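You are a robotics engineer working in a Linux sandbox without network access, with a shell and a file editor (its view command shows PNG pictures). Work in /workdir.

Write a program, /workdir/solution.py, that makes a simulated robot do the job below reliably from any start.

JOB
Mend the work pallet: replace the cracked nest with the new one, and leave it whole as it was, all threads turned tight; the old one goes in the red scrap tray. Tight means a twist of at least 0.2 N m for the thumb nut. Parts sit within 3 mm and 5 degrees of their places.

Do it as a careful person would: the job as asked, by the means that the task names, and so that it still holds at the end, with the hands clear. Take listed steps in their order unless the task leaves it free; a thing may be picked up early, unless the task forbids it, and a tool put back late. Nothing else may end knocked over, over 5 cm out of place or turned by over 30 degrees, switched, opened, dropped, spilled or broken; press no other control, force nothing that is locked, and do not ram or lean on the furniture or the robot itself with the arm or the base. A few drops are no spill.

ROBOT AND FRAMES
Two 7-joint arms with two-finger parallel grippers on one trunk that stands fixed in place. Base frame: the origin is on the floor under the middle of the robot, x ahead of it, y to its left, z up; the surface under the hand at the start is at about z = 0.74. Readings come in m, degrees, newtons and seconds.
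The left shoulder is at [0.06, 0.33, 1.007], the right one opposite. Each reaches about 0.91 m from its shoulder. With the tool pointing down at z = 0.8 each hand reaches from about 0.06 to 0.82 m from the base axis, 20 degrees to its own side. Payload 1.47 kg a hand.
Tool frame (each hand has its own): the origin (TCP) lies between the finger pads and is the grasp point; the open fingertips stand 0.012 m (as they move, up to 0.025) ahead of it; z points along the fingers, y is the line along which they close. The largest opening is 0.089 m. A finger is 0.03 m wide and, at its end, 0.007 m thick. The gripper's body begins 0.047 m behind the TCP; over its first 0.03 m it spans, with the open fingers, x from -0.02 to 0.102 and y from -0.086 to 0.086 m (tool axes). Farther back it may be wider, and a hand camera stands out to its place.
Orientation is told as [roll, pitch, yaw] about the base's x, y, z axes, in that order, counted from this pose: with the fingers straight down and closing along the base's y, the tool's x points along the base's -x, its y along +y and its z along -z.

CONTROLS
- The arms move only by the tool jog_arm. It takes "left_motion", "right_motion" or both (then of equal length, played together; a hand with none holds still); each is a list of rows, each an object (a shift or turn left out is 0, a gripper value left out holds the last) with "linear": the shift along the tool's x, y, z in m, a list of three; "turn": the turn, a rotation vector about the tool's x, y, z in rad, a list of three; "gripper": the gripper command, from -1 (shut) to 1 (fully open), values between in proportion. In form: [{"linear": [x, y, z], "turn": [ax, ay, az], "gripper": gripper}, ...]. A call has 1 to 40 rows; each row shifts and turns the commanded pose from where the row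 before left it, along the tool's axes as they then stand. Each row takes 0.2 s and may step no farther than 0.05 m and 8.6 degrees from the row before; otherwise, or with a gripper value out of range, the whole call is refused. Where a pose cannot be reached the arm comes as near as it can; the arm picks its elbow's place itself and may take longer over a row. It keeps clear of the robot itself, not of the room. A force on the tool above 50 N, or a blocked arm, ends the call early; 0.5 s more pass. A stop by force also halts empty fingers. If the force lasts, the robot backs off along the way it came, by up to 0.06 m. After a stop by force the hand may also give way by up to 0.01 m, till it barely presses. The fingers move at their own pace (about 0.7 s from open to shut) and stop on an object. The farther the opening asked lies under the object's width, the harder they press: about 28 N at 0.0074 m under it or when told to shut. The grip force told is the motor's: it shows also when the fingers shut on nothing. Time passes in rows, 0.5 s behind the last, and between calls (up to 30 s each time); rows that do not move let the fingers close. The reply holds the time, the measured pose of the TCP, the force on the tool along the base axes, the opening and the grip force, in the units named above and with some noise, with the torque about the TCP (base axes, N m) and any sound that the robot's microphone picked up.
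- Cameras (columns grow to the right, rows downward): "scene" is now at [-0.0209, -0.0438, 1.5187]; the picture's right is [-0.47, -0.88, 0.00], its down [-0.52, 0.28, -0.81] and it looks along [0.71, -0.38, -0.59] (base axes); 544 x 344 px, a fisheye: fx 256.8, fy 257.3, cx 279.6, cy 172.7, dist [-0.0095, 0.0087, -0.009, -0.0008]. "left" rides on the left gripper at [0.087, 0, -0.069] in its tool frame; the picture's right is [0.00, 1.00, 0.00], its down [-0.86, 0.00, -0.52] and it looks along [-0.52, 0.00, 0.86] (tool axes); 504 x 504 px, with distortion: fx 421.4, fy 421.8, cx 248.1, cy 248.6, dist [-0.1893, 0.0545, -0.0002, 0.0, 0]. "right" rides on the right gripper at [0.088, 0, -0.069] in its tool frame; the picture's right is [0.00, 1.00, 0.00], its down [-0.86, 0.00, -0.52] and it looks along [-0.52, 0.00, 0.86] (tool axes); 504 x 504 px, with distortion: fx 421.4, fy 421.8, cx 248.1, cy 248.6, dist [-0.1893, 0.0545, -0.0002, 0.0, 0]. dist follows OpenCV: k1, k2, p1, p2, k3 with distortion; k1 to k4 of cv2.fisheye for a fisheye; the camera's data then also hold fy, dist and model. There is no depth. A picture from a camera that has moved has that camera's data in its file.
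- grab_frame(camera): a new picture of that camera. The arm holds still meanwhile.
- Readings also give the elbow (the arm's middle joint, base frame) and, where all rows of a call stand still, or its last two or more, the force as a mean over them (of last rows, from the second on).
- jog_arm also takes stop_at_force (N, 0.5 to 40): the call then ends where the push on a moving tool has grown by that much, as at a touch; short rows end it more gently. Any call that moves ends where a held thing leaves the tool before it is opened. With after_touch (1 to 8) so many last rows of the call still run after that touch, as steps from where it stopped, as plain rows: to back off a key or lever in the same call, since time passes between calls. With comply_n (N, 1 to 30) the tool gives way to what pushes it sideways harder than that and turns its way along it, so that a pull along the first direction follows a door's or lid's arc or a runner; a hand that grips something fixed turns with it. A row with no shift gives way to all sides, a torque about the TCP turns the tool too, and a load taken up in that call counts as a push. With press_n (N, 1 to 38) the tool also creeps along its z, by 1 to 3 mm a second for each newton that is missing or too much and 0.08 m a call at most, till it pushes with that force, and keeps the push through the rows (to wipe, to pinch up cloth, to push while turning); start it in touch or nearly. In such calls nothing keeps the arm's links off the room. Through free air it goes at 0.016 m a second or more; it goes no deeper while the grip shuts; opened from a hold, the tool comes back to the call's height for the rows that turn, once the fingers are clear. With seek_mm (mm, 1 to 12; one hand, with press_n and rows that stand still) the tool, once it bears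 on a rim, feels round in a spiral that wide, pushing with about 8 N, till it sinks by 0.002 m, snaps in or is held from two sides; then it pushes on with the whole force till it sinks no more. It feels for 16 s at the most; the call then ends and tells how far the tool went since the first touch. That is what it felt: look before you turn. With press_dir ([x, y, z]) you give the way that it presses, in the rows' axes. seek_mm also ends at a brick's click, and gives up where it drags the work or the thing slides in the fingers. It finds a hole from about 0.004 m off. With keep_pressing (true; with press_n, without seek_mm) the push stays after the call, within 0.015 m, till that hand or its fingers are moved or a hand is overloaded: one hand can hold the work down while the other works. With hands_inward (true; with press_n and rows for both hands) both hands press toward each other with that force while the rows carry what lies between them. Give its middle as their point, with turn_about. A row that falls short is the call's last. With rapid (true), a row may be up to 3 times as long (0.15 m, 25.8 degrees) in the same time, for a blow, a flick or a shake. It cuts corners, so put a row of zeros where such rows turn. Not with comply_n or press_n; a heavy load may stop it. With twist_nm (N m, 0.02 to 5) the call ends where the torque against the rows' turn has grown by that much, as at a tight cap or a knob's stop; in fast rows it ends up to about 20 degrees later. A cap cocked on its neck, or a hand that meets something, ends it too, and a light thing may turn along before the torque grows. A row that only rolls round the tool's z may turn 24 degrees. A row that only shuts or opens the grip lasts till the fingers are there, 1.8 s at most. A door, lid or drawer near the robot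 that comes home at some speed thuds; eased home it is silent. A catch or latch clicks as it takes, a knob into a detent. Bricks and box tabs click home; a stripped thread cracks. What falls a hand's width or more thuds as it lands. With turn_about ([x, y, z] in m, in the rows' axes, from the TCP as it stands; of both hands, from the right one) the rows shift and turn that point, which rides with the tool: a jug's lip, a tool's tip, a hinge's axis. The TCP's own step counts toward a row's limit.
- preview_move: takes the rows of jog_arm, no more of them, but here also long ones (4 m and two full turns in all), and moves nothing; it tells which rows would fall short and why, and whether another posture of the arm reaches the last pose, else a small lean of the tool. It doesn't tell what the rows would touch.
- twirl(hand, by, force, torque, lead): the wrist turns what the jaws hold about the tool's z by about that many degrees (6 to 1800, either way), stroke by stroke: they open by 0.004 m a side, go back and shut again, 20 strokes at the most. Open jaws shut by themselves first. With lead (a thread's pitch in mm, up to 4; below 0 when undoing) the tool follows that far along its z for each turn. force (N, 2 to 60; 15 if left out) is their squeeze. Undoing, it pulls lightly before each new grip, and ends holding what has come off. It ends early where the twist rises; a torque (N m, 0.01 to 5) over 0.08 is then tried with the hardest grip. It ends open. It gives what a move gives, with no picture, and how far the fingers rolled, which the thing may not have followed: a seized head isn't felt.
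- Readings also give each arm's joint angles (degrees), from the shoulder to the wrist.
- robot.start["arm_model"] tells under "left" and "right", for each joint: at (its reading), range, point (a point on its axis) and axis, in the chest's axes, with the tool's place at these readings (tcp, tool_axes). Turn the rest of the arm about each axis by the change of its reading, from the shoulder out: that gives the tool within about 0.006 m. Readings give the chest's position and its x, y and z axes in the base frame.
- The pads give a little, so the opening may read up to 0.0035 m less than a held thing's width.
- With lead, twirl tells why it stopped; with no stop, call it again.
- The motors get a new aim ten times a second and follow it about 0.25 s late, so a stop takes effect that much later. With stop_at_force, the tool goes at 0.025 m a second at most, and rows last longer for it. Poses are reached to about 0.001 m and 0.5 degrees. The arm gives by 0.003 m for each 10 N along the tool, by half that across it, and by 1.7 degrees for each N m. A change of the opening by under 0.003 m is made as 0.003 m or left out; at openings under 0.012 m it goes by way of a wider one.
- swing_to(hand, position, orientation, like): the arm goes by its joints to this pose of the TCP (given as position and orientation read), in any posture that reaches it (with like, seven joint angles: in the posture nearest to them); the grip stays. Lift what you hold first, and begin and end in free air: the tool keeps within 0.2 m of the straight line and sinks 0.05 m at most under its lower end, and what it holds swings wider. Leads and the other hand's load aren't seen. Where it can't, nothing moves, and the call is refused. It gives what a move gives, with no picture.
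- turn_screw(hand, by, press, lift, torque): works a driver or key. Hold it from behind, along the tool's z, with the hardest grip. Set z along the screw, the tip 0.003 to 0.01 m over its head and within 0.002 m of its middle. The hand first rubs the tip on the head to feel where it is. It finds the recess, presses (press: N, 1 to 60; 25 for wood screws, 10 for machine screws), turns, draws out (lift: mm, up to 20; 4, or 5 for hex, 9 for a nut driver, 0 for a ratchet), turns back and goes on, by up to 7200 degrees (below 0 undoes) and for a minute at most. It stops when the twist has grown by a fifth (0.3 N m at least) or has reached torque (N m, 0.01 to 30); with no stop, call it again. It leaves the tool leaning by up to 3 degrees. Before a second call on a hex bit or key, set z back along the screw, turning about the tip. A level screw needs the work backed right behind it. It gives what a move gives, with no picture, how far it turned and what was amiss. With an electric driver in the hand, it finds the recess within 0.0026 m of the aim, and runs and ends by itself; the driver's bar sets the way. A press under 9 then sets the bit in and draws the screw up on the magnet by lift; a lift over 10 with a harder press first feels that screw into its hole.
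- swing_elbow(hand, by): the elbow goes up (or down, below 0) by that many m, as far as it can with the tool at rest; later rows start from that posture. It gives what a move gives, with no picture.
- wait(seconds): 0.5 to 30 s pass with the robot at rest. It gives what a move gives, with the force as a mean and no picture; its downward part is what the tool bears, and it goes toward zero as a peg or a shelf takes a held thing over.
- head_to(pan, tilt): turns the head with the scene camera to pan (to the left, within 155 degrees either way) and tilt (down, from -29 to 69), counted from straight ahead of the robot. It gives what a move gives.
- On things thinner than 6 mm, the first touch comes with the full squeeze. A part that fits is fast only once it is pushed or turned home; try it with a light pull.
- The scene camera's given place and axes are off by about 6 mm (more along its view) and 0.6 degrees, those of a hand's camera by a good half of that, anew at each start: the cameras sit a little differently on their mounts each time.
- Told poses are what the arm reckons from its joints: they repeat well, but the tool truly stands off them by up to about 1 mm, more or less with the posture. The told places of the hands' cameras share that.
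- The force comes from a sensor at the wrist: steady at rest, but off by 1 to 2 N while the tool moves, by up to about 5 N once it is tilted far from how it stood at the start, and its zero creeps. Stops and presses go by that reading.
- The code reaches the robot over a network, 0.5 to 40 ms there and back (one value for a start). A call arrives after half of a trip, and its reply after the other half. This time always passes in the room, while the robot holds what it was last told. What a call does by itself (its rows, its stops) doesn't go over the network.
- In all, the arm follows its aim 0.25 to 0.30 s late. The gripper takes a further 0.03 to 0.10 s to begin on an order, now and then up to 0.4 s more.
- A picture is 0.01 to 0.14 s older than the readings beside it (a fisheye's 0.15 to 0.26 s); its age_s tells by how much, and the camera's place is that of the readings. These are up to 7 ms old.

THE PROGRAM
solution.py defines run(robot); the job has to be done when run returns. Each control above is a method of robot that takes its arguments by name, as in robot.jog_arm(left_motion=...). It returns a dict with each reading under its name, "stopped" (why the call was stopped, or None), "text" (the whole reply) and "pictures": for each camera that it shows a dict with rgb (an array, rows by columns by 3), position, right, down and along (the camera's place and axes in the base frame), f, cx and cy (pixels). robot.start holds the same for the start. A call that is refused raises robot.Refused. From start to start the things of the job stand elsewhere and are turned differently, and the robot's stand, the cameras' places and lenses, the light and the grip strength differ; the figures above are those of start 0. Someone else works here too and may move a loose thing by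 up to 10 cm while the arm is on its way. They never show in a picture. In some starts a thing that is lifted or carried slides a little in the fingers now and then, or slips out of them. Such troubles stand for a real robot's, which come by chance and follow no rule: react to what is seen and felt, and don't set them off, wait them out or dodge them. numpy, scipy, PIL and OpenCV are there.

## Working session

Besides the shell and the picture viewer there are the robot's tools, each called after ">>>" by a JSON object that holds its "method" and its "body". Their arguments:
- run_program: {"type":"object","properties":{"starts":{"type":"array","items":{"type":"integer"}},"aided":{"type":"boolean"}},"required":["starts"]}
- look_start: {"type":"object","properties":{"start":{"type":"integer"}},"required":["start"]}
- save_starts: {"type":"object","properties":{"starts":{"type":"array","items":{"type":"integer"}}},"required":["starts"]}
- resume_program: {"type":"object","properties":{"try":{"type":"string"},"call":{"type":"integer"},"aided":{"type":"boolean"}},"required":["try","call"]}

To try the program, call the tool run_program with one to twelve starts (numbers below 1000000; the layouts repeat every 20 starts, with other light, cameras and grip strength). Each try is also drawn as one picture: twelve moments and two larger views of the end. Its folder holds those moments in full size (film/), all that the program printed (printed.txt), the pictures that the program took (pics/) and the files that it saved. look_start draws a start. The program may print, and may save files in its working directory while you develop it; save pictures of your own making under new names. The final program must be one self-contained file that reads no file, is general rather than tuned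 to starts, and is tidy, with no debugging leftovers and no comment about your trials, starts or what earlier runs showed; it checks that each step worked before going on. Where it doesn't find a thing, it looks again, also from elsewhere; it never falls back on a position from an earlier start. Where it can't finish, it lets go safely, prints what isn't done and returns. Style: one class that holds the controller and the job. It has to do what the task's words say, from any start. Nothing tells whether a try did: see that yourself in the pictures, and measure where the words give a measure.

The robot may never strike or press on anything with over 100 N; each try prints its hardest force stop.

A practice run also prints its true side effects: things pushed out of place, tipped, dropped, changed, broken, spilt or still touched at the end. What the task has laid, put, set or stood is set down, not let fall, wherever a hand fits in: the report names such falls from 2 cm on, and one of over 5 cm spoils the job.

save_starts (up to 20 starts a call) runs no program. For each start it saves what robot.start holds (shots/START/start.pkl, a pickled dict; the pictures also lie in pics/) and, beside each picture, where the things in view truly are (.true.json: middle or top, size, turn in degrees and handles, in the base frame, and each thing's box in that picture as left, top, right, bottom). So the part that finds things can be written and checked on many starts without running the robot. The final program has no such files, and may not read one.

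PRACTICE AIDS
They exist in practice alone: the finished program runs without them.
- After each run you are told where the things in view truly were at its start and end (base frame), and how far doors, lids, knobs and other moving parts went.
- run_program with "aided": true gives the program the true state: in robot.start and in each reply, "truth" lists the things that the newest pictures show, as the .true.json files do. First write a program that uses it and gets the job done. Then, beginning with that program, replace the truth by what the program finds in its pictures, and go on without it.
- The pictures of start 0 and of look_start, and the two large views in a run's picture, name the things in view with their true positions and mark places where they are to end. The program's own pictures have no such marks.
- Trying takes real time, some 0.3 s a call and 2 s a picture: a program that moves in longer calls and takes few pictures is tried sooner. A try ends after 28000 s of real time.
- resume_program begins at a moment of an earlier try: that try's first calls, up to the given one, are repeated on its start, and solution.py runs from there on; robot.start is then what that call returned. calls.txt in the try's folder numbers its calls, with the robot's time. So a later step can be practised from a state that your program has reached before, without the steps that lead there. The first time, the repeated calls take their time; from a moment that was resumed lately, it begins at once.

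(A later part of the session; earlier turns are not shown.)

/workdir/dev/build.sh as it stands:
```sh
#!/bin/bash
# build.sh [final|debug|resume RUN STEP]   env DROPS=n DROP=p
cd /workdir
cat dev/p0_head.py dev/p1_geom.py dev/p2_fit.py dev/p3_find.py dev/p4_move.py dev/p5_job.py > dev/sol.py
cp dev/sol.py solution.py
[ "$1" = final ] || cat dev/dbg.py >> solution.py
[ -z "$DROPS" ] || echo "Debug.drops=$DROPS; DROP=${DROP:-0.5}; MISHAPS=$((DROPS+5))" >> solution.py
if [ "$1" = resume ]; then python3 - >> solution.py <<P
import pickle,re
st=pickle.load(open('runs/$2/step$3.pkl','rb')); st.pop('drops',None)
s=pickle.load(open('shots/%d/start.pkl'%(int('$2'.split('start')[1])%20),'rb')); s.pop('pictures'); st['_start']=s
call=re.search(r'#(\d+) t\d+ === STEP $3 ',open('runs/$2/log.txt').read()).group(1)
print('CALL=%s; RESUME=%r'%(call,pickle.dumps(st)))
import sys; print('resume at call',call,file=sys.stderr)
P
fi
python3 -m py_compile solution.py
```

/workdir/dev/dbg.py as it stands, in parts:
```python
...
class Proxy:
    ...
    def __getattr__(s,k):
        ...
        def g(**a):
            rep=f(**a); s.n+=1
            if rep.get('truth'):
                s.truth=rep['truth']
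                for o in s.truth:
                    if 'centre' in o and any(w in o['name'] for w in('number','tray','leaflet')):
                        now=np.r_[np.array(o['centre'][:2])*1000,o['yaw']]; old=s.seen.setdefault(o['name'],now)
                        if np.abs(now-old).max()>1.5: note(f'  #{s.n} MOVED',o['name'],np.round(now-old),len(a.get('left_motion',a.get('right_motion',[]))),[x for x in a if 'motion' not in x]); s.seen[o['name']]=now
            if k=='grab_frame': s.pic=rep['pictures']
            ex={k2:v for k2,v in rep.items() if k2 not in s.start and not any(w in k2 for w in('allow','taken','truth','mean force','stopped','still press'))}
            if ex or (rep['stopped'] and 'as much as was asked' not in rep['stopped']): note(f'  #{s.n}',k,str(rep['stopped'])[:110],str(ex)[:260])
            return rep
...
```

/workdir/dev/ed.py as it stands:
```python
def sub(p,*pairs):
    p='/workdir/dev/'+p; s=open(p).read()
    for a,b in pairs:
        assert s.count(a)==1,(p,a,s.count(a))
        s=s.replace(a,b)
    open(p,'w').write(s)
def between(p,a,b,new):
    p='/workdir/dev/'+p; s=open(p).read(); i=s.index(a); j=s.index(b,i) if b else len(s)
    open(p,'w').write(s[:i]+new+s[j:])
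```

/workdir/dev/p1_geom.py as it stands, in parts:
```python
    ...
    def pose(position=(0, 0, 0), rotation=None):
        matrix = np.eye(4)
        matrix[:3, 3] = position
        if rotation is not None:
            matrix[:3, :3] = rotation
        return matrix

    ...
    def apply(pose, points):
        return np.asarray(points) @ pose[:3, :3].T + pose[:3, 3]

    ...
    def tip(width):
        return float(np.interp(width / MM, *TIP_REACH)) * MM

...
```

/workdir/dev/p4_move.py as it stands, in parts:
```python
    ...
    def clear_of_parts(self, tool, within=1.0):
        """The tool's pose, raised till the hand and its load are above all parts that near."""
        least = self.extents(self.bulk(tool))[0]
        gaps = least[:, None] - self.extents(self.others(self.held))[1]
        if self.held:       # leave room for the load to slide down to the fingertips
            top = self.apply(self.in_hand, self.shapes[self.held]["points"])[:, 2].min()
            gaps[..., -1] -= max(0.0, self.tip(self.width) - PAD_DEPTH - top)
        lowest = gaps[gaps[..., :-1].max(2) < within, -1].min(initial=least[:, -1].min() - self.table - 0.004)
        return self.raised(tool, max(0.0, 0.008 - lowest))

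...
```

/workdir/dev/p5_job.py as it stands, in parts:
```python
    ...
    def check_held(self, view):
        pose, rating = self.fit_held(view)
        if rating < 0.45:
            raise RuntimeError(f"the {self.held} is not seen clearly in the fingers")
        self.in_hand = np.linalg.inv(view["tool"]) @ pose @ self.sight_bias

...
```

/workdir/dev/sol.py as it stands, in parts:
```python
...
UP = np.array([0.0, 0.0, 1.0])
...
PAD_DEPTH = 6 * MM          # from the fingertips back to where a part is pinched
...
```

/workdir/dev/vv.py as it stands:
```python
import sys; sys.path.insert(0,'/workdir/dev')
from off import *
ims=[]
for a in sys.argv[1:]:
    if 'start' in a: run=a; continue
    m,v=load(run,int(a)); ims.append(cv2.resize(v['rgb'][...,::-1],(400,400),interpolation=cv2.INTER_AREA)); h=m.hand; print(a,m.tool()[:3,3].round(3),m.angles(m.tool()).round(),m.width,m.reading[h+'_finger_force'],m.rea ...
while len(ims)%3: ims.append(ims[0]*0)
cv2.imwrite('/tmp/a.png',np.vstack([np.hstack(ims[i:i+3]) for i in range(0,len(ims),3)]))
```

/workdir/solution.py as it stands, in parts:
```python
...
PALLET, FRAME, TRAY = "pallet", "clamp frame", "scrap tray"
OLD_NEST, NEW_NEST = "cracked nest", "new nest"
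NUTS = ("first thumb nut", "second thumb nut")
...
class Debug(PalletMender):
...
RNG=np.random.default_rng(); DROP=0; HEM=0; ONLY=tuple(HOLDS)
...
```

```bash
cd /workdir; sed -n "/put_on ('clamp frame/,/does not sit home/p" runs/039_start135/log.txt | cut -c1-250; grep -n -i "force on\|50 N\|55 N" runs/039_start135/log.txt | cut -c1-200
```

```text
#342 t578 === STEP 7 put_on ('clamp frame',) cpu 19.2
#345 t581 spot clamp frame True [0.93] [291.2, -157.8, 740.0][0.0, 0.0, 48.4] [([0.29, -0.158], 0.74, -131.0, 0)]
#351 t588 took clamp frame [0.76, 0.78] [-0.1, 0.3, 24.2][-179.9, -0.1, 0.4] bias [-0.2, 0.1, -0.6][0.0, 0.0, 0.0] w 0.0519 27.2
  #352 jog_arm stopped in row 6 (right hand): the held thing left the tool; the commanded pose is now the measured one {}
Mishap: the clamp frame slipped out of the fingers.
#360 t605 spot pallet True [0.68, 0.68, 0.18, 0.05, 0.09] [440.5, -2.5, 739.9][0.0, 0.0, 47.8] [([0.439, -0.002], 0.74, -132.0, 0)]
#366 t612 SEARCH 'clamp frame' [362, 364, 366] [0.3347, -0.1135, 0.7649] before [] cpu 2.5
#366 t612 SETTLED clamp frame True  [0.77, 0.83, 0.44, 0.53, 0.48, 0.5, 0.77, 0.83, 0.77, 0.84, 0.77, 0.83, 0.77, 0.83, 0.0, 0.0, 0.26, 0.22, 0.0, 0.0, 0.48, 0.5] [319.0, -130.0, 745.0] lean 0 [([0.318, -0.13], 0.74, -133.0, 0)]
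#368 t619 spot pallet True [0.76] [440.8, -2.0, 739.9][0.0, 0.0, 47.8] [([0.439, -0.002], 0.74, -132.0, 0)]
#368 t619 home new nest True [0.91] [-0.1, -0.1, 0.5][-0.5, -0.3, -0.1] [([0.439, -0.002], 0.76, -132.0, 0)]
#368 t619 === STEP 8 put_on ('clamp frame',) cpu 23.7
#371 t624 spot clamp frame True [0.89] [319.0, -129.9, 739.9][0.0, 0.0, 47.2] [([0.318, -0.13], 0.74, -133.0, 0)]
#377 t631 took clamp frame [0.58, 0.78] [-0.8, 0.7, 24.0][179.8, -0.1, 0.4] bias [-0.2, 0.2, -0.7][0.0, 0.0, 0.0] w 0.0519 27.6
  #378 MOVED number four pallet [9. 9. 0.] 15 []
#379 t635 spot pallet True [0.19, 0.96, 0.25, 0.0, 0.0] [448.4, 6.4, 739.9][0.0, 0.0, 48.0] [([0.447, 0.006], 0.74, -132.0, 0)]
#379 t635 held clamp frame [0.06, 0.06, 0.04, 0.11, 0.11, 0.06, 0.08, 0.13, 0.07] [-0.8, 0.7, 24.0][179.8, -0.1, 0.4] [([0.427, -0.017], 0.758, -131.0, 20)]
Mishap: the clamp frame is not seen clearly in the fingers.
  #380 MOVED number four pallet [ -6. 117.  -1.] 16 []
  #380 jog_arm stopped in row 16 (right hand): the force on the tool passed its limit at 55 N (the readings are from after th {'stops so far': '1, the hardest at 55 N'}
  #381 jog_arm stopped in row 4 (right hand): the force on the tool changed by as much as was asked; the commanded pose now l {'stops so far': '1, the hardest at 55 N'}
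#381 t641   touch [ 0.6 -0.7 72.7]
  #382 jog_arm None {'stops so far': '1, the hardest at 55 N'}
  #383 jog_arm None {'stops so far': '1, the hardest at 55 N'}
  #384 jog_arm None {'stops so far': '1, the hardest at 55 N'}
  #385 swing_to None {'stops so far': '1, the hardest at 55 N'}
  #386 jog_arm None {'stops so far': '1, the hardest at 55 N'}
  #387 swing_to None {'stops so far': '1, the hardest at 55 N'}
  #388 jog_arm None {'stops so far': '1, the hardest at 55 N'}
#389 t656 spot pallet True [0.02, 0.3, 0.76, 0.15, 0.12] [416.0, 123.3, 739.9][0.0, 0.0, 136.7] [([0.441, 0.123], 0.74, -133.0, 0)]
  #390 jog_arm None {'stops so far': '1, the hardest at 55 N'}
#391 t658 spot pallet True [0.39, 0.87, 0.39, 0.13, 0.12] [442.5, 123.4, 739.9][0.0, 0.0, 46.6] [([0.441, 0.123], 0.74, -133.0, 0)]
  #392 jog_arm None {'stops so far': '1, the hardest at 55 N'}
  #394 jog_arm None {'stops so far': '1, the hardest at 55 N'}
  #396 jog_arm None {'stops so far': '1, the hardest at 55 N'}
#397 t664 SEARCH 'clamp frame' [393, 395, 397] [0.44, 0.1614, 0.7649] before [] cpu 2.3
#397 t664 SETTLED clamp frame False  [0.27, 0.26, 0.43, 0.66, 0.0, 0.08, 0.93, 0.96, 0.93, 0.96, 0.93, 0.96, 0.26, 0.3, 0.0, 0.0, 0.0, 0.0, 0.0, 0.0, 0.26, 0.28] [423.0, 142.0, 784.0] lean 36 [([0.421, 0.142], 0.765, -135.0, 36)]
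#397 t664   grasp [-135.    0.   36.] 0.052000000000000005 crowd 72 strain 61 [0.0, 0.0, 26.7][180.0, 0.1, 0.0]
  #398 jog_arm None {'stops so far': '1, the hardest at 55 N'}
  #399 jog_arm None {'stops so far': '1, the hardest at 55 N'}
#400 t672 spot clamp frame True [1.0] [424.8, 140.2, 780.4][-36.1, -0.1, 45.0] [([0.421, 0.142], 0.765, -135.0, 36)]
#400 t672   grasp [-135.    0.   36.] 0.052000000000000005 crowd 66 strain 56 [0.0, 0.0, 26.7][-180.0, 0.1, 0.0]
  #401 jog_arm None {'stops so far': '1, the hardest at 55 N'}
  #402 jog_arm None {'stops so far': '1, the hardest at 55 N'}
  #403 jog_arm None {'stops so far': '1, the hardest at 55 N'}
  #404 jog_arm None {'stops so far': '1, the hardest at 55 N'}
  #406 jog_arm None {'stops so far': '1, the hardest at 55 N'}
#406 t679 took clamp frame [0.92, 0.99] [-0.5, 0.6, 27.0][-179.6, -0.0, -0.0] bias [0.1, -0.0, 0.2][0.0, 0.0, 0.0] w 0.0519 27.4
  #407 jog_arm None {'stops so far': '1, the hardest at 55 N'}
#408 t682 held clamp frame [0.85] [-2.4, -0.0, 26.1][-179.6, 0.1, 0.1] [([0.265, 0.1], 0.771, -133.0, 0)]
  #409 jog_arm None {'stops so far': '1, the hardest at 55 N'}
  #410 jog_arm None {'stops so far': '1, the hardest at 55 N'}
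  #411 jog_arm stopped in row 4 (right hand): the force on the tool changed by as much as was asked; the commanded pose now l {'stops so far': '1, the hardest at 55 N'}
#411 t686   touch [-0.2  0.3  7.1]
#411 t686   set_down True [-133.   -0.    0.] [74.5, 21.5, -9.8, 126.2, 5.7, 32.9, 13.9]
  #412 jog_arm None {'stops so far': '1, the hardest at 55 N'}
  #413 jog_arm None {'stops so far': '1, the hardest at 55 N'}
  #414 jog_arm None {'stops so far': '1, the hardest at 55 N'}
  #415 swing_to None {'stops so far': '1, the hardest at 55 N'}
  #416 swing_to None {'stops so far': '1, the hardest at 55 N'}
  #417 jog_arm None {'stops so far': '1, the hardest at 55 N'}
  #419 jog_arm None {'stops so far': '1, the hardest at 55 N'}
  #421 jog_arm None {'stops so far': '1, the hardest at 55 N'}
#422 t707 SEARCH 'clamp frame' [418, 420, 422] [0.2663, 0.1001, 0.7649] before [] cpu 2.5
#422 t707 SETTLED clamp frame True  [0.99, 0.99, 0.48, 0.48, 0.15, 0.19, 0.99, 0.99, 0.99, 0.99, 0.99, 0.99, 0.99, 0.99, 0.0, 0.0, 0.24, 0.22, 0.0, 0.0, 0.18, 0.2] [268.0, 101.0, 745.0] lean 0 [([0.267, 0.101], 0.74, -133.0, 0)]
  #423 jog_arm None {'stops so far': '1, the hardest at 55 N'}
#424 t714 spot pallet True [0.9] [442.0, 123.4, 739.9][0.0, 0.0, 46.6] [([0.441, 0.123], 0.74, -133.0, 0)]
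#424 t714 home new nest True [0.9] [-0.3, -0.2, 0.5][-0.4, -0.3, -0.1] [([0.441, 0.123], 0.76, -133.0, 0)]
#424 t714 === STEP 9 put_on ('clamp frame',) cpu 33.5
  #425 jog_arm None {'stops so far': '1, the hardest at 55 N'}
  #426 jog_arm None {'stops so far': '1, the hardest at 55 N'}
#427 t719 spot clamp frame True [0.94] [267.8, 101.3, 739.9][0.0, 0.0, 46.4] [([0.267, 0.101], 0.74, -133.0, 0)]
  #428 jog_arm None {'stops so far': '1, the hardest at 55 N'}
  #429 jog_arm None {'stops so far': '1, the hardest at 55 N'}
  #430 jog_arm None {'stops so far': '1, the hardest at 55 N'}
  #431 jog_arm None {'stops so far': '1, the hardest at 55 N'}
  #433 jog_arm None {'stops so far': '1, the hardest at 55 N'}
#433 t725 took clamp frame [0.75, 0.89] [-0.8, 0.7, 24.8][-179.9, -0.1, 0.2] bias [-0.2, -0.0, -0.6][0.0, 0.0, 0.0] w 0.0519 22.8
  #434 jog_arm None {'stops so far': '1, the hardest at 55 N'}
#435 t729 spot pallet True [0.99] [441.8, 123.3, 739.9][0.0, 0.0, 46.7] [([0.441, 0.123], 0.74, -133.0, 0)]
#435 t729 held clamp frame [0.9] [-2.7, -0.0, 24.6][-179.9, -0.2, 0.2] [([0.441, 0.124], 0.8, -133.0, 0)]
  #436 jog_arm None {'stops so far': '1, the hardest at 55 N'}
  #437 jog_arm None {'stops so far': '1, the hardest at 55 N'}
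  #438 jog_arm stopped in row 5 (right hand): the force on the tool changed by as much as was asked; the commanded pose now l {'stops so far': '1, the hardest at 55 N'}
#438 t732   touch [-0.8 -0.1 27.7]
  #439 jog_arm None {'stops so far': '1, the hardest at 55 N'}
#439 t735   jog 11 [5] False [0.4435, 0.1256, 0.8049] -133.4 F [0.6, 0.9, -1.4] Mz -0.01 w 0.0519
  #440 MOVED number four pallet [1. 2. 0.] 11 ['press_n']
  #440 jog_arm None {'stops so far': '1, the hardest at 55 N'}
#440 t738   jog 11 [5] False [0.4439, 0.1264, 0.7895] -133.3 F [0.3, 0.0, 2.3] Mz -0.09 w 0.0519
  #441 jog_arm None {'stops so far': '1, the hardest at 55 N'}
  #442 jog_arm None {'stops so far': '1, the hardest at 55 N'}
#443 t740 spot pallet True [0.87] [443.2, 125.1, 739.9][0.0, 0.0, 46.6] [([0.442, 0.125], 0.74, -133.0, 0)]
#443 t740 home clamp frame True [0.92] [0.8, -0.1, -0.2][-0.1, -0.1, 0.1] [([0.443, 0.126], 0.765, -133.0, 0)]
#443 t740 === STEP 10 screw_on ('first thumb nut',) cpu 34.1
  #444 jog_arm None {'stops so far': '1, the hardest at 55 N'}
  #445 jog_arm None {'stops so far': '1, the hardest at 55 N'}
#446 t744 spot first thumb nut True [0.98] [334.8, 78.0, 740.0][0.0, 0.0, 37.9] [([0.283, 0.018], 0.74, 135.0, 0), ([0.334, 0.078], 0.74, 142.0, 0)]
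  #447 jog_arm None {'stops so far': '1, the hardest at 55 N'}
  #448 jog_arm None {'stops so far': '1, the hardest at 55 N'}
  #449 jog_arm None {'stops so far': '1, the hardest at 55 N'}
  #450 jog_arm None {'stops so far': '1, the hardest at 55 N'}
  #452 jog_arm None {'stops so far': '1, the hardest at 55 N'}
#452 t751 took first thumb nut [0.92, 0.93] [-0.4, 0.7, 36.9][179.9, 0.2, 60.0] bias [-0.2, -0.3, -0.4][0.0, 0.0, 0.0] w 0.0272 27.7
  #453 jog_arm None {'stops so far': '1, the hardest at 55 N'}
#454 t754 spot pallet True [0.89] [443.8, 124.7, 739.9][0.0, 0.0, 46.4] [([0.442, 0.125], 0.74, -133.0, 0)]
#454 t754 held first thumb nut [0.9] [-2.1, 0.1, 37.0][179.5, -0.0, 60.0] [([0.283, 0.018], 0.74, 135.0, 0), ([0.406, 0.087], 0.804, 91.0, 1)]
  #455 jog_arm None {'stops so far': '1, the hardest at 55 N'}
  #456 jog_arm stopped in row 4 (right hand): the force on the tool changed by as much as was asked; the commanded pose now l {'stops so far': '1, the hardest at 55 N'}
#456 t756   touch [ 0.2  0.2 10.5]
  #457 jog_arm None {'stops so far': '1, the hardest at 55 N'}
#457 t759   jog 11 [5] False [0.4088, 0.0882, 0.8239] -133.9 F [0.9, 1.1, 3.7] Mz -0.02 w 0.0272
  #458 jog_arm None {'stops so far': '1, the hardest at 55 N'}
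#458 t762   jog 11 [5] False [0.4085, 0.088, 0.8239] -133.6 F [1.9, 0.9, 3.5] Mz 0.0 w 0.0272
  #459 jog_arm None {'stops so far': '1, the hardest at 55 N'}
#460 t763 spot pallet True [0.93] [443.6, 125.0, 739.9][0.0, 0.0, 46.5] [([0.442, 0.125], 0.74, -133.0, 0)]
#460 t763 held first thumb nut [0.94] [-2.5, 0.1, 37.2][179.2, -0.2, 60.0] [([0.283, 0.018], 0.74, 135.0, 0), ([0.408, 0.087], 0.79, 91.0, 1)]
  #461 jog_arm None {'stops so far': '1, the hardest at 55 N'}
  #462 jog_arm None {'stops so far': '1, the hardest at 55 N'}
  #463 jog_arm stopped in row 4 (right hand): the force on the tool changed by as much as was asked; the commanded pose now l {'stops so far': '1, the hardest at 55 N'}
#463 t766   touch [ 0.   0.2 10.2]
  #464 jog_arm None {'stops so far': '1, the hardest at 55 N'}
#464 t769   jog 11 [5] False [0.4081, 0.0877, 0.824] -133.8 F [1.1, -0.2, 5.0] Mz -0.03 w 0.0272
  #465 jog_arm None {'stops so far': '1, the hardest at 55 N'}
#465 t772   jog 11 [5] False [0.4082, 0.0874, 0.824] -133.5 F [0.2, 0.8, 4.5] Mz -0.03 w 0.0272
  #466 jog_arm None {'stops so far': '1, the hardest at 55 N'}
#467 t773 spot pallet True [0.95] [443.9, 125.2, 739.9][0.0, 0.0, 46.5] [([0.442, 0.125], 0.74, -133.0, 0)]
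#467 t773 held first thumb nut [0.92] [-2.3, 0.1, 36.9][179.2, -0.2, 60.0] [([0.283, 0.018], 0.74, 135.0, 0), ([0.407, 0.087], 0.789, 91.0, 1)]
  #468 jog_arm None {'stops so far': '1, the hardest at 55 N'}
  #469 jog_arm stopped in row 4 (right hand): the force on the tool changed by as much as was asked; the commanded pose now l {'stops so far': '1, the hardest at 55 N'}
#469 t776   touch [-0.1 -0.3 10.5]
  #470 jog_arm None {'stops so far': '1, the hardest at 55 N'}
#470 t778   jog 11 [5] False [0.4084, 0.0882, 0.8238] -133.6 F [-0.2, 0.5, 4.6] Mz -0.01 w 0.0272
  #471 jog_arm None {'stops so far': '1, the hardest at 55 N'}
#471 t781   jog 11 [5] False [0.4084, 0.0881, 0.8238] -133.7 F [0.5, 0.5, 4.9] Mz -0.02 w 0.0272
  #472 jog_arm None {'stops so far': '1, the hardest at 55 N'}
#473 t782 spot pallet True [0.91] [443.7, 124.9, 739.9][0.0, 0.0, 46.6] [([0.442, 0.125], 0.74, -133.0, 0)]
#473 t782 held first thumb nut [0.89] [-2.8, 0.1, 37.3][178.9, -0.4, 60.0] [([0.283, 0.018], 0.74, 135.0, 0), ([0.408, 0.088], 0.789, 90.0, 1)]
  #474 jog_arm None {'stops so far': '1, the hardest at 55 N'}
#475 t784 spot pallet True [0.94] [443.8, 125.0, 739.9][0.0, 0.0, 46.5] [([0.442, 0.125], 0.74, -133.0, 0)]
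#475 t784 held first thumb nut [0.92] [-2.2, 0.0, 36.9][179.3, -0.2, 60.0] [([0.283, 0.018], 0.74, 135.0, 0), ([0.407, 0.086], 0.79, 91.0, 1)]
  #476 jog_arm None {'stops so far': '1, the hardest at 55 N'}
  #477 jog_arm None {'stops so far': '1, the hardest at 55 N'}
  #478 jog_arm stopped in row 3 (right hand): the force on the tool changed by as much as was asked; the commanded pose now l {'stops so far': '1, the hardest at 55 N'}
#478 t787   touch [-0.2  0.4 10.1]
  #479 jog_arm None {'stops so far': '1, the hardest at 55 N'}
#479 t790   jog 11 [5] False [0.4072, 0.0861, 0.8201] -133.6 F [0.2, 1.1, -0.7] Mz 0.0 w 0.0272
  #480 MOVED number four pallet [-3.  7.  9.] 11 ['press_n']
  #480 jog_arm None {'stops so far': '1, the hardest at 55 N'}
#480 t792   jog 11 [5] False [0.4082, 0.0868, 0.8177] -133.5 F [0.6, 1.0, 4.0] Mz -0.05 w 0.0272
  #481 jog_arm None {'stops so far': '1, the hardest at 55 N'}
  #482 jog_arm None {'stops so far': '1, the hardest at 55 N'}
#483 t795 spot pallet False [0.48, 0.2, 0.09, 0.48, 0.07] [443.8, 125.0, 739.9][0.0, 0.0, 46.5] [([0.439, 0.132], 0.74, -124.0, 0)]
#483 t795 home first thumb nut False [] [-55.8, 19.4, -41.4][0.0, 0.0, 57.9] [([0.283, 0.018], 0.74, 135.0, 0), ([0.409, 0.087], 0.781, 91.0, 0)]
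Mishap: the first thumb nut does not sit home.
125:  #380 jog_arm stopped in row 16 (right hand): the force on the tool passed its limit at 55 N (the readings are from after th {'stops so far': '1, the hardest at 55 N'}
126:  #381 jog_arm stopped in row 4 (right hand): the force on the tool changed by as much as was asked; the commanded pose now l {'stops so far': '1, the hardest at 55 N'}
128:  #382 jog_arm None {'stops so far': '1, the hardest at 55 N'}
129:  #383 jog_arm None {'stops so far': '1, the hardest at 55 N'}
130:  #384 jog_arm None {'stops so far': '1, the hardest at 55 N'}
131:  #385 swing_to None {'stops so far': '1, the hardest at 55 N'}
132:  #386 jog_arm None {'stops so far': '1, the hardest at 55 N'}
133:  #387 swing_to None {'stops so far': '1, the hardest at 55 N'}
134:  #388 jog_arm None {'stops so far': '1, the hardest at 55 N'}
136:  #390 jog_arm None {'stops so far': '1, the hardest at 55 N'}
138:  #392 jog_arm None {'stops so far': '1, the hardest at 55 N'}
139:  #394 jog_arm None {'stops so far': '1, the hardest at 55 N'}
140:  #396 jog_arm None {'stops so far': '1, the hardest at 55 N'}
144:  #398 jog_arm None {'stops so far': '1, the hardest at 55 N'}
145:  #399 jog_arm None {'stops so far': '1, the hardest at 55 N'}
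148:  #401 jog_arm None {'stops so far': '1, the hardest at 55 N'}
149:  #402 jog_arm None {'stops so far': '1, the hardest at 55 N'}
150:  #403 jog_arm None {'stops so far': '1, the hardest at 55 N'}
151:  #404 jog_arm None {'stops so far': '1, the hardest at 55 N'}
< truncated lines 175-210 >
... hardest at 55 N'}
210:  #453 jog_arm None {'stops so far': '1, the hardest at 55 N'}
213:  #455 jog_arm None {'stops so far': '1, the hardest at 55 N'}
214:  #456 jog_arm stopped in row 4 (right hand): the force on the tool changed by as much as was asked; the commanded pose now l {'stops so far': '1, the hardest at 55 N'}
216:  #457 jog_arm None {'stops so far': '1, the hardest at 55 N'}
218:  #458 jog_arm None {'stops so far': '1, the hardest at 55 N'}
220:  #459 jog_arm None {'stops so far': '1, the hardest at 55 N'}
223:  #461 jog_arm None {'stops so far': '1, the hardest at 55 N'}
224:  #462 jog_arm None {'stops so far': '1, the hardest at 55 N'}
225:  #463 jog_arm stopped in row 4 (right hand): the force on the tool changed by as much as was asked; the commanded pose now l {'stops so far': '1, the hardest at 55 N'}
227:  #464 jog_arm None {'stops so far': '1, the hardest at 55 N'}
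229:  #465 jog_arm None {'stops so far': '1, the hardest at 55 N'}
231:  #466 jog_arm None {'stops so far': '1, the hardest at 55 N'}
234:  #468 jog_arm None {'stops so far': '1, the hardest at 55 N'}
235:  #469 jog_arm stopped in row 4 (right hand): the force on the tool changed by as much as was asked; the commanded pose now l {'stops so far': '1, the hardest at 55 N'}
237:  #470 jog_arm None {'stops so far': '1, the hardest at 55 N'}
239:  #471 jog_arm None {'stops so far': '1, the hardest at 55 N'}
241:  #472 jog_arm None {'stops so far': '1, the hardest at 55 N'}
244:  #474 jog_arm None {'stops so far': '1, the hardest at 55 N'}
247:  #476 jog_arm None {'stops so far': '1, the hardest at 55 N'}
248:  #477 jog_arm None {'stops so far': '1, the hardest at 55 N'}
249:  #478 jog_arm stopped in row 3 (right hand): the force on the tool changed by as much as was asked; the commanded pose now l {'stops so far': '1, the hardest at 55 N'}
251:  #479 jog_arm None {'stops so far': '1, the hardest at 55 N'}
254:  #480 jog_arm None {'stops so far': '1, the hardest at 55 N'}
256:  #481 jog_arm None {'stops so far': '1, the hardest at 55 N'}
257:  #482 jog_arm None {'stops so far': '1, the hardest at 55 N'}
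261:  #484 jog_arm None {'stops so far': '1, the hardest at 55 N'}
262:  #485 jog_arm None {'stops so far': '1, the hardest at 55 N'}
263:  #486 swing_to None {'stops so far': '1, the hardest at 55 N'}
264:  #487 jog_arm None {'stops so far': '1, the hardest at 55 N'}
265:  #488 swing_to None {'stops so far': '1, the hardest at 55 N'}
266:  #489 jog_arm None {'stops so far': '1, the hardest at 55 N'}
268:  #491 jog_arm None {'stops so far': '1, the hardest at 55 N'}
269:  #493 jog_arm None {'stops so far': '1, the hardest at 55 N'}
270:  #495 jog_arm None {'stops so far': '1, the hardest at 55 N'}
274:  #497 jog_arm None {'stops so far': '1, the hardest at 55 N'}
275:  #498 jog_arm None {'stops so far': '1, the hardest at 55 N'}
278:  #500 jog_arm None {'stops so far': '1, the hardest at 55 N'}
279:  #501 jog_arm None {'stops so far': '1, the hardest at 55 N'}
280:  #502 jog_arm None {'stops so far': '1, the hardest at 55 N'}
281:  #503 jog_arm None {'stops so far': '1, the hardest at 55 N'}
283:  #504 jog_arm None {'stops so far': '1, the hardest at 55 N'}
284:  #505 jog_arm None {'stops so far': '1, the hardest at 55 N'}
285:  #506 jog_arm None {'stops so far': '1, the hardest at 55 N'}
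287:  #507 jog_arm None {'stops so far': '1, the hardest at 55 N'}
288:  #508 jog_arm None {'stops so far': '1, the hardest at 55 N'}
289:  #509 jog_arm None {'stops so far': '1, the hardest at 55 N'}
290:  #510 jog_arm None {'stops so far': '1, the hardest at 55 N'}
291:  #511 jog_arm None {'stops so far': '1, the hardest at 55 N'}
292:  #512 jog_arm None {'stops so far': '1, the hardest at 55 N'}
293:  #513 jog_arm None {'stops so far': '1, the hardest at 55 N'}
294:  #514 jog_arm None {'stops so far': '1, the hardest at 55 N'}
295:  #515 jog_arm None {'stops so far': '1, the hardest at 55 N'}
296:  #516 jog_arm None {'stops so far': '1, the hardest at 55 N'}
297:  #517 jog_arm None {'stops so far': '1, the hardest at 55 N'}
298:  #518 jog_arm None {'stops so far': '1, the hardest at 55 N'}
299:  #519 jog_arm None {'stops so far': '1, the hardest at 55 N'}
300:  #520 jog_arm None {'stops so far': '1, the hardest at 55 N'}
301:  #521 jog_arm None {'stops so far': '1, the hardest at 55 N'}
302:  #522 jog_arm None {'stops so far': '1, the hardest at 55 N'}
303:  #523 jog_arm None {'stops so far': '1, the hardest at 55 N'}
304:  #524 jog_arm None {'stops so far': '1, the hardest at 55 N'}
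305:  #525 jog_arm None {'stops so far': '1, the hardest at 55 N'}
306:  #526 jog_arm None {'stops so far': '1, the hardest at 55 N'}
307:  #527 jog_arm None {'stops so far': '1, the hardest at 55 N'}
308:  #528 jog_arm None {'stops so far': '1, the hardest at 55 N'}
310:  #529 jog_arm None {'stops so far': '1, the hardest at 55 N'}
311:  #530 jog_arm None {'stops so far': '1, the hardest at 55 N'}
312:  #531 jog_arm None {'stops so far': '1, the hardest at 55 N'}
313:  #532 jog_arm None {'stops so far': '1, the hardest at 55 N'}
314:  #533 jog_arm None {'stops so far': '1, the hardest at 55 N'}
316:  #534 jog_arm None {'stops so far': '1, the hardest at 55 N'}
317:  #535 jog_arm None {'stops so far': '1, the hardest at 55 N'}
320:  #537 jog_arm None {'stops so far': '1, the hardest at 55 N'}
321:  #538 jog_arm None {'stops so far': '1, the hardest at 55 N'}
322:  #539 jog_arm None {'stops so far': '1, the hardest at 55 N'}
323:  #540 jog_arm None {'stops so far': '1, the hardest at 55 N'}
325:  #541 jog_arm None {'stops so far': '1, the hardest at 55 N'}
326:  #542 jog_arm None {'stops so far': '1, the hardest at 55 N'}
327:  #543 jog_arm None {'stops so far': '1, the hardest at 55 N'}
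329:  #544 jog_arm None {'stops so far': '1, the hardest at 55 N'}
330:  #545 jog_arm None {'stops so far': '1, the hardest at 55 N'}
331:  #546 jog_arm stopped in row 18 (right hand): the torque grew by the amount asked; the commanded pose is now the measured on {'stops so far': '1, the hardest at 55 N'}
333:  #547 jog_arm None {'stops so far': '1, the hardest at 55 N'}
335:  #548 jog_arm None {'stops so far': '1, the hardest at 55 N'}
336:  #549 jog_arm None {'stops so far': '1, the hardest at 55 N'}
339:  #551 jog_arm None {'stops so far': '1, the hardest at 55 N'}
340:  #552 jog_arm None {'stops so far': '1, the hardest at 55 N'}
341:  #553 jog_arm None {'stops so far': '1, the hardest at 55 N'}
342:  #554 jog_arm None {'stops so far': '1, the hardest at 55 N'}
344:  #555 jog_arm None {'stops so far': '1, the hardest at 55 N'}
345:  #556 jog_arm None {'stops so far': '1, the hardest at 55 N'}
346:  #557 jog_arm None {'stops so far': '1, the hardest at 55 N'}
347:  #558 jog_arm None {'stops so far': '1, the hardest at 55 N'}
349:  #559 jog_arm None {'stops so far': '1, the hardest at 55 N'}
350:  #560 jog_arm None {'stops so far': '1, the hardest at 55 N'}
351:  #561 jog_arm None {'stops so far': '1, the hardest at 55 N'}
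352:  #562 jog_arm None {'stops so far': '1, the hardest at 55 N'}
353:  #563 jog_arm None {'stops so far': '1, the hardest at 55 N'}
354:  #564 jog_arm None {'stops so far': '1, the hardest at 55 N'}
355:  #565 jog_arm None {'stops so far': '1, the hardest at 55 N'}
356:  #566 jog_arm None {'stops so far': '1, the hardest at 55 N'}
357:  #567 jog_arm None {'stops so far': '1, the hardest at 55 N'}
358:  #568 jog_arm None {'stops so far': '1, the hardest at 55 N'}
359:  #569 jog_arm None {'stops so far': '1, the hardest at 55 N'}
360:  #570 jog_arm None {'stops so far': '1, the hardest at 55 N'}
361:  #571 jog_arm None {'stops so far': '1, the hardest at 55 N'}
362:  #572 jog_arm None {'stops so far': '1, the hardest at 55 N'}
363:  #573 jog_arm None {'stops so far': '1, the hardest at 55 N'}
364:  #574 jog_arm None {'stops so far': '1, the hardest at 55 N'}
365:  #575 jog_arm None {'stops so far': '1, the hardest at 55 N'}
366:  #576 jog_arm None {'stops so far': '1, the hardest at 55 N'}
368:  #577 jog_arm None {'stops so far': '1, the hardest at 55 N'}
372:  #579 jog_arm None {'stops so far': '1, the hardest at 55 N'}
373:  #580 jog_arm None {'stops so far': '1, the hardest at 55 N'}
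375:  #582 jog_arm None {'stops so far': '1, the hardest at 55 N'}
376:  #583 jog_arm None {'stops so far': '1, the hardest at 55 N'}
377:  #584 jog_arm None {'stops so far': '1, the hardest at 55 N'}
378:  #585 jog_arm None {'stops so far': '1, the hardest at 55 N'}
379:  #587 jog_arm None {'stops so far': '1, the hardest at 55 N'}
381:  #588 jog_arm None {'stops so far': '1, the hardest at 55 N'}
384:  #590 jog_arm None {'stops so far': '1, the hardest at 55 N'}
385:  #591 jog_arm stopped in row 4 (right hand): the force on the tool changed by as much as was asked; the commanded pose now l {'stops so far': '1, the hardest at 55 N'}
387:  #592 jog_arm None {'stops so far': '1, the hardest at 55 N'}
389:  #593 jog_arm None {'stops so far': '1, the hardest at 55 N'}
391:  #594 jog_arm None {'stops so far': '1, the hardest at 55 N'}
394:  #596 jog_arm None {'stops so far': '1, the hardest at 55 N'}
395:  #597 jog_arm None {'stops so far': '1, the hardest at 55 N'}
396:  #598 jog_arm stopped in row 5 (right hand): the force on the tool changed by as much as was asked; the commanded pose now l {'stops so far': '1, the hardest at 55 N'}
399:  #599 jog_arm None {'stops so far': '1, the hardest at 55 N'}
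401:  #600 jog_arm None {'stops so far': '1, the hardest at 55 N'}
402:  #601 jog_arm None {'stops so far': '1, the hardest at 55 N'}
405:  #603 jog_arm None {'stops so far': '1, the hardest at 55 N'}
406:  #604 jog_arm None {'stops so far': '1, the hardest at 55 N'}
409:  #606 jog_arm None {'stops so far': '1, the hardest at 55 N'}
410:  #607 jog_arm None {'stops so far': '1, the hardest at 55 N'}
411:  #608 jog_arm None {'stops so far': '1, the hardest at 55 N'}
412:  #609 jog_arm None {'stops so far': '1, the hardest at 55 N'}
414:  #610 jog_arm None {'stops so far': '1, the hardest at 55 N'}
415:  #611 jog_arm None {'stops so far': '1, the hardest at 55 N'}
416:  #612 jog_arm None {'stops so far': '1, the hardest at 55 N'}
418:  #613 jog_arm None {'stops so far': '1, the hardest at 55 N'}
419:  #614 jog_arm None {'stops so far': '1, the hardest at 55 N'}
420:  #615 jog_arm None {'stops so far': '1, the hardest at 55 N'}
421:  #616 jog_arm None {'stops so far': '1, the hardest at 55 N'}
422:  #617 jog_arm None {'stops so far': '1, the hardest at 55 N'}
423:  #618 jog_arm None {'stops so far': '1, the hardest at 55 N'}
424:  #619 jog_arm None {'stops so far': '1, the hardest at 55 N'}
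425:  #620 jog_arm None {'stops so far': '1, the hardest at 55 N'}
426:  #621 jog_arm None {'stops so far': '1, the hardest at 55 N'}
427:  #622 jog_arm None {'stops so far': '1, the hardest at 55 N'}
428:  #623 jog_arm None {'stops so far': '1, the hardest at 55 N'}
429:  #624 jog_arm None {'stops so far': '1, the hardest at 55 N'}
430:  #625 jog_arm None {'stops so far': '1, the hardest at 55 N'}
431:  #626 jog_arm None {'stops so far': '1, the hardest at 55 N'}
432:  #627 jog_arm None {'stops so far': '1, the hardest at 55 N'}
433:  #628 jog_arm None {'stops so far': '1, the hardest at 55 N'}
434:  #629 jog_arm None {'stops so far': '1, the hardest at 55 N'}
435:  #630 jog_arm None {'stops so far': '1, the hardest at 55 N'}
436:  #631 jog_arm None {'stops so far': '1, the hardest at 55 N'}
437:  #632 jog_arm None {'stops so far': '1, the hardest at 55 N'}
438:  #633 jog_arm None {'stops so far': '1, the hardest at 55 N'}
439:  #634 jog_arm None {'stops so far': '1, the hardest at 55 N'}
440:  #635 jog_arm None {'stops so far': '1, the hardest at 55 N'}
441:  #636 jog_arm None {'stops so far': '1, the hardest at 55 N'}
442:  #637 jog_arm None {'stops so far': '1, the hardest at 55 N'}
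443:  #638 jog_arm None {'stops so far': '1, the hardest at 55 N'}
444:  #639 jog_arm None {'stops so far': '1, the hardest at 55 N'}
446:  #640 jog_arm None {'stops so far': '1, the hardest at 55 N'}
447:  #641 jog_arm None {'stops so far': '1, the hardest at 55 N'}
450:  #643 jog_arm None {'stops so far': '1, the hardest at 55 N'}
451:  #644 jog_arm None {'stops so far': '1, the hardest at 55 N'}
452:  #645 jog_arm None {'stops so far': '1, the hardest at 55 N'}
453:  #646 jog_arm None {'stops so far': '1, the hardest at 55 N'}
455:  #647 jog_arm None {'stops so far': '1, the hardest at 55 N'}
456:  #648 jog_arm None {'stops so far': '1, the hardest at 55 N'}
457:  #649 jog_arm None {'stops so far': '1, the hardest at 55 N'}
459:  #650 jog_arm None {'stops so far': '1, the hardest at 55 N'}
461:  #651 jog_arm None {'stops so far': '1, the hardest at 55 N'}
462:  #652 jog_arm None {'stops so far': '1, the hardest at 55 N'}
464:  #653 jog_arm None {'stops so far': '1, the hardest at 55 N'}
465:  #654 jog_arm None {'stops so far': '1, the hardest at 55 N'}
466:  #655 jog_arm stopped in row 2 (right hand): the torque grew by the amount asked; the commanded pose is now the measured one {'stops so far': '1, the hardest at 55 N'}
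468:  #656 jog_arm None {'stops so far': '1, the hardest at 55 N'}
470:  #657 jog_arm None {'stops so far': '1, the hardest at 55 N'}
471:  #658 jog_arm None {'stops so far': '1, the hardest at 55 N'}
474:  #660 jog_arm None {'stops so far': '1, the hardest at 55 N'}
475:  #661 jog_arm None {'stops so far': '1, the hardest at 55 N'}
476:  #662 jog_arm None {'stops so far': '1, the hardest at 55 N'}
477:  #663 jog_arm None {'stops so far': '1, the hardest at 55 N'}
479:  #664 jog_arm None {'stops so far': '1, the hardest at 55 N'}
480:  #665 jog_arm None {'stops so far': '1, the hardest at 55 N'}
481:  #666 jog_arm None {'stops so far': '1, the hardest at 55 N'}
482:  #667 jog_arm None {'stops so far': '1, the hardest at 55 N'}
483:  #668 jog_arm None {'stops so far': '1, the hardest at 55 N'}
484:  #669 jog_arm None {'stops so far': '1, the hardest at 55 N'}
485:  #670 jog_arm None {'stops so far': '1, the hardest at 55 N'}
486:  #671 jog_arm None {'stops so far': '1, the hardest at 55 N'}
487:  #672 jog_arm None {'stops so far': '1, the hardest at 55 N'}
488:  #673 jog_arm None {'stops so far': '1, the hardest at 55 N'}
489:  #674 jog_arm None {'stops so far': '1, the hardest at 55 N'}
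490:  #675 jog_arm None {'stops so far': '1, the hardest at 55 N'}
491:  #676 jog_arm None {'stops so far': '1, the hardest at 55 N'}
492:  #677 jog_arm None {'stops so far': '1, the hardest at 55 N'}
493:  #678 jog_arm None {'stops so far': '1, the hardest at 55 N'}
495:  #679 jog_arm None {'stops so far': '1, the hardest at 55 N'}
499:  #681 jog_arm None {'stops so far': '1, the hardest at 55 N'}
501:  #683 jog_arm None {'stops so far': '1, the hardest at 55 N'}
510:  #685 jog_arm None {'stops so far': '1, the hardest at 55 N'}
511:  #686 jog_arm None {'stops so far': '1, the hardest at 55 N'}
512:  #687 swing_to None {'stops so far': '1, the hardest at 55 N'}
```

```bash
cd /workdir; sed -i "s/'stopped','still press')/'stopped','still press','stops so far')/" dev/dbg.py; python3 dev/vv.py 039_start135 376 379 391
```

```text
376 [ 0.319 -0.13   0.764] [-133.    0.   -0.] 0.0519 27.8 [0.7, 0.9, -0.2]
379 [ 0.441 -0.001  0.825] [-132.    0.   -0.] 0.0508 26.9 [-1.4, -0.8, 0.4]
391 [0.38  0.112 0.899] [17.  0.  0.] 0.07 0.1 [0.3, 0.6, -0.1]
```

View /tmp/a.png

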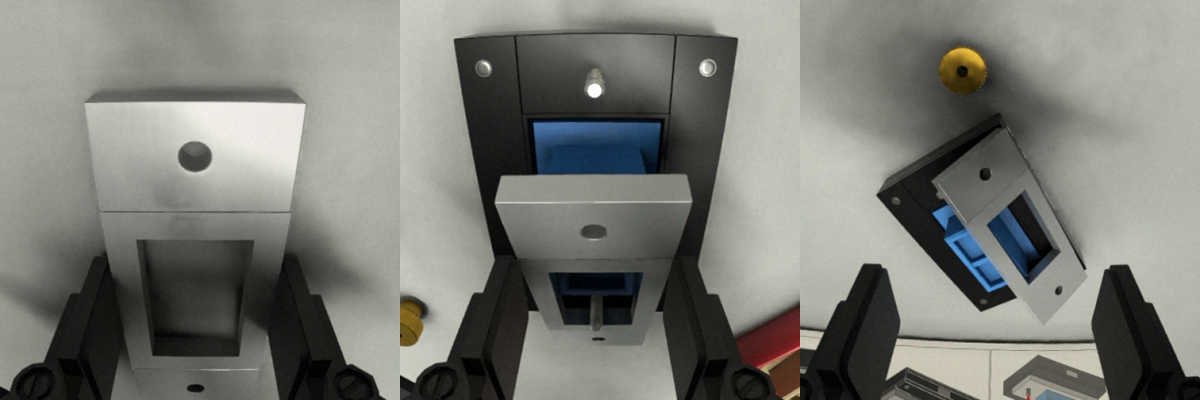

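```bash
cd /workdir; python3 - <<'E'
import sys; sys.path.insert(0,'dev')
from ed import *
sub('p4_move.py',
("""        if self.held:       # leave room for the load to slide down to the fingertips
            top = self.apply(self.in_hand, self.shapes[self.held]["points"])[:, 2].min()
            gaps[..., -1] -= max(0.0, self.tip(self.width) - PAD_DEPTH - top)
""","""        if self.held:       # leave room for the load to swing, or to slide down to the fingertips
            x, _, z = self.apply(self.in_hand, self.shapes[self.held]["points"]).T
            gaps[..., -1] -= max(0.25 * np.abs(x).max(), self.tip(self.width) - PAD_DEPTH - z.min())
"""))
sub('p5_job.py',
("""        if rating < 0.45:
            raise RuntimeError(f"the {self.held} is not seen clearly""","""        if rating < 0.45:       # reckon with it hanging down, so that it is carried off high
            self.in_hand = self.pose(0.05 * UP) @ self.in_hand
            raise RuntimeError(f"the {self.held} is not seen clearly"""))
E
grep -B1 -A5 "squarely" runs/039_start148/log.txt | grep -v "stops so far" | sed 's/\[[0-9., ]\{40,\}\]//' | cut -c1-200; grep -B6 "met something" runs/039_start133/log.txt runs/039_start136/log.txt -h | grep "spot\|grasp\|touch" | cut -c1-170;  grep -A4 "met something" runs/039_start136/log.txt | grep SEARCH | cut -c1-90; grep -n "def pin_down" -A26 dev/p3_find.py | cut -d- -f2-
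```

```text
#484 t823 spot second thumb nut True [0.58, 0.59] [405.7, 293.1, 740.0][0.0, 0.0, 0.0] [([0.408, 0.291], 0.734, -35.0, 90), ([0.32, 0.072], 0.775, -79.0, 0)]
Mishap: the fingers did not close squarely on the second thumb nut.
#495 t840 spot pallet True [0.89] [328.3, 125.5, 740.0][0.0, 0.0, 79.4] [([0.329, 0.125], 0.74, -100.0, 0)]
#501 t847 SEARCH 'second thumb nut' [497, 499, 501] [0.4057, 0.2931, 0.765] before [] cpu 1.0
#501 t847 SETTLED second thumb nut False   [403.0, 292.0, 754.0] lean 88 [([0.404, 0.291], 0.734, -35.0, 90), ([0.32, 0.072], 0.775, -79.0, 0)]
#501 t847   grasp DRAW OUT 4 [144.   0.   0.] crowd 0 [0.0, 12.0, 17.2][180.0, 88.0, 90.0]
#508 t866   touch [-0.2  0.6 10.9]
#268 t457   grasp [181. -20.   1.] 0.056 crowd 569 strain 45 [-5.6, -0.0, -0.3][-19.2, 0.0, -90.0]
#271 t464 spot new nest True [0.77] [347.9, 91.0, 770.6][-179.2, 0.5, 92.4] [([0.349, 0.091], 0.74, 91.0, 180)]
#271 t464   grasp [182. -20.   1.] 0.056 crowd 569 strain 37 [-5.6, 0.0, -0.3][-19.2, 0.0, -90.0]
#273 t467   touch [ 9.8  0.2 26.2]
#294 t499   grasp [  2. -10.  -1.] 0.056 crowd 555 strain 25 [-3.3, 0.0, -1.0][11.4, 0.0, 90.0]
#297 t507 spot new nest False [0.38, 0.16, 0.16, 0.08, 0.16] [349.3, 90.3, 770.8][-178.6, 0.6, 91.4] [([0.349, 0.09], 0.74, 91.0, 180)]
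#299 t508 spot new nest True [0.77] [351.5, 90.3, 770.8][-178.6, 0.6, 91.1] [([0.349, 0.09], 0.74, 91.0, 180)]
#299 t508   grasp [  1. -10.  -1.] 0.056 crowd 574 strain 16 [-3.3, 0.0, -1.0][11.4, 0.0, 90.0]
#301 t512   touch [-4.1 -0.2 23.6]
#338 t567   touch [ 0.2 -0.5  5.9]
#341 t569 spot pallet True [0.95] [336.1, 120.7, 739.5][0.0, 0.0, 76.1] [([0.336, 0.12], 0.74, -104.0, 0)]
#344 t572 spot clamp frame True [0.82] [401.6, 318.7, 739.5][0.0, 0.0, 76.2] [([0.402, 0.319], 0.74, -104.0, 0)]
#346 t575   touch [0.6 0.1 5.8]
#359 t592 SEARCH 'clamp frame' [355, 357, 359] [0.4016, 0.3187, 0.7645] before [] cpu 2.3
#365 t604 SEARCH 'clamp frame' [361, 363, 365] [0.35, 0.2758, 0.7448] before [0.84, 0.93, 
287:    def pin_down(self, name):
        """Find a part that may lie anyhow and on anything, by views from three sides."""
        def likely_places():
            yield self.place(name)
            for view in self.wide_views(name):
                yield from self.guesses(view, name)[:1]

        for place in likely_places():
            centre = np.r_[self.middle(name, place)[:2], self.table + 0.025]
            for _ in range(3):
                self.use_hand_at(centre)
                if not self.in_reach(centre):
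                    break
                for other in sorted({TRAY, NEW_NEST} & set(self.loose) - {name}):
                    if np.linalg.norm(self.middle(other) - centre) < 0.15:
                        self.spot(self.look(self.middle(other), 0.26), other)
                views = [self.look(centre, 0.25, slack) for slack in (20, 80, 140)]
                pose, rating = self.fit_tumbled(views, name, centre)
                if rating < 0.55:
                    break
                if rating > 0.72 and np.linalg.norm((self.middle(name, pose) - centre)[:2]) < 0.04:
                    return pose
                centre = self.middle(name, pose)
        raise RuntimeError(f"the {name} was not found")

    def clearance(self, view, centre, half):
        """For cells of the table round centre, the distance to anything that isn't bare table."""
```

```bash
cd /workdir; DROPS=2 DROP=0.25 dev/build.sh debug; cat >> solution.py <<'E'
MISHAPS=14; HEM=0.15
_fh=Debug.fit_held; BLIND=[FRAME,[NEW_NEST,OLD_NEST,*NUTS][RNG.integers(4)]]
def _blind(s,view):
    r=_fh(s,view)
    if s.held in BLIND and (s.held!=FRAME or NEW_NEST in s.mounted):
        BLIND.remove(s.held); return r[0],0.1
    return r
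Debug.fit_held=_blind
E
```

```text
(no output)
```

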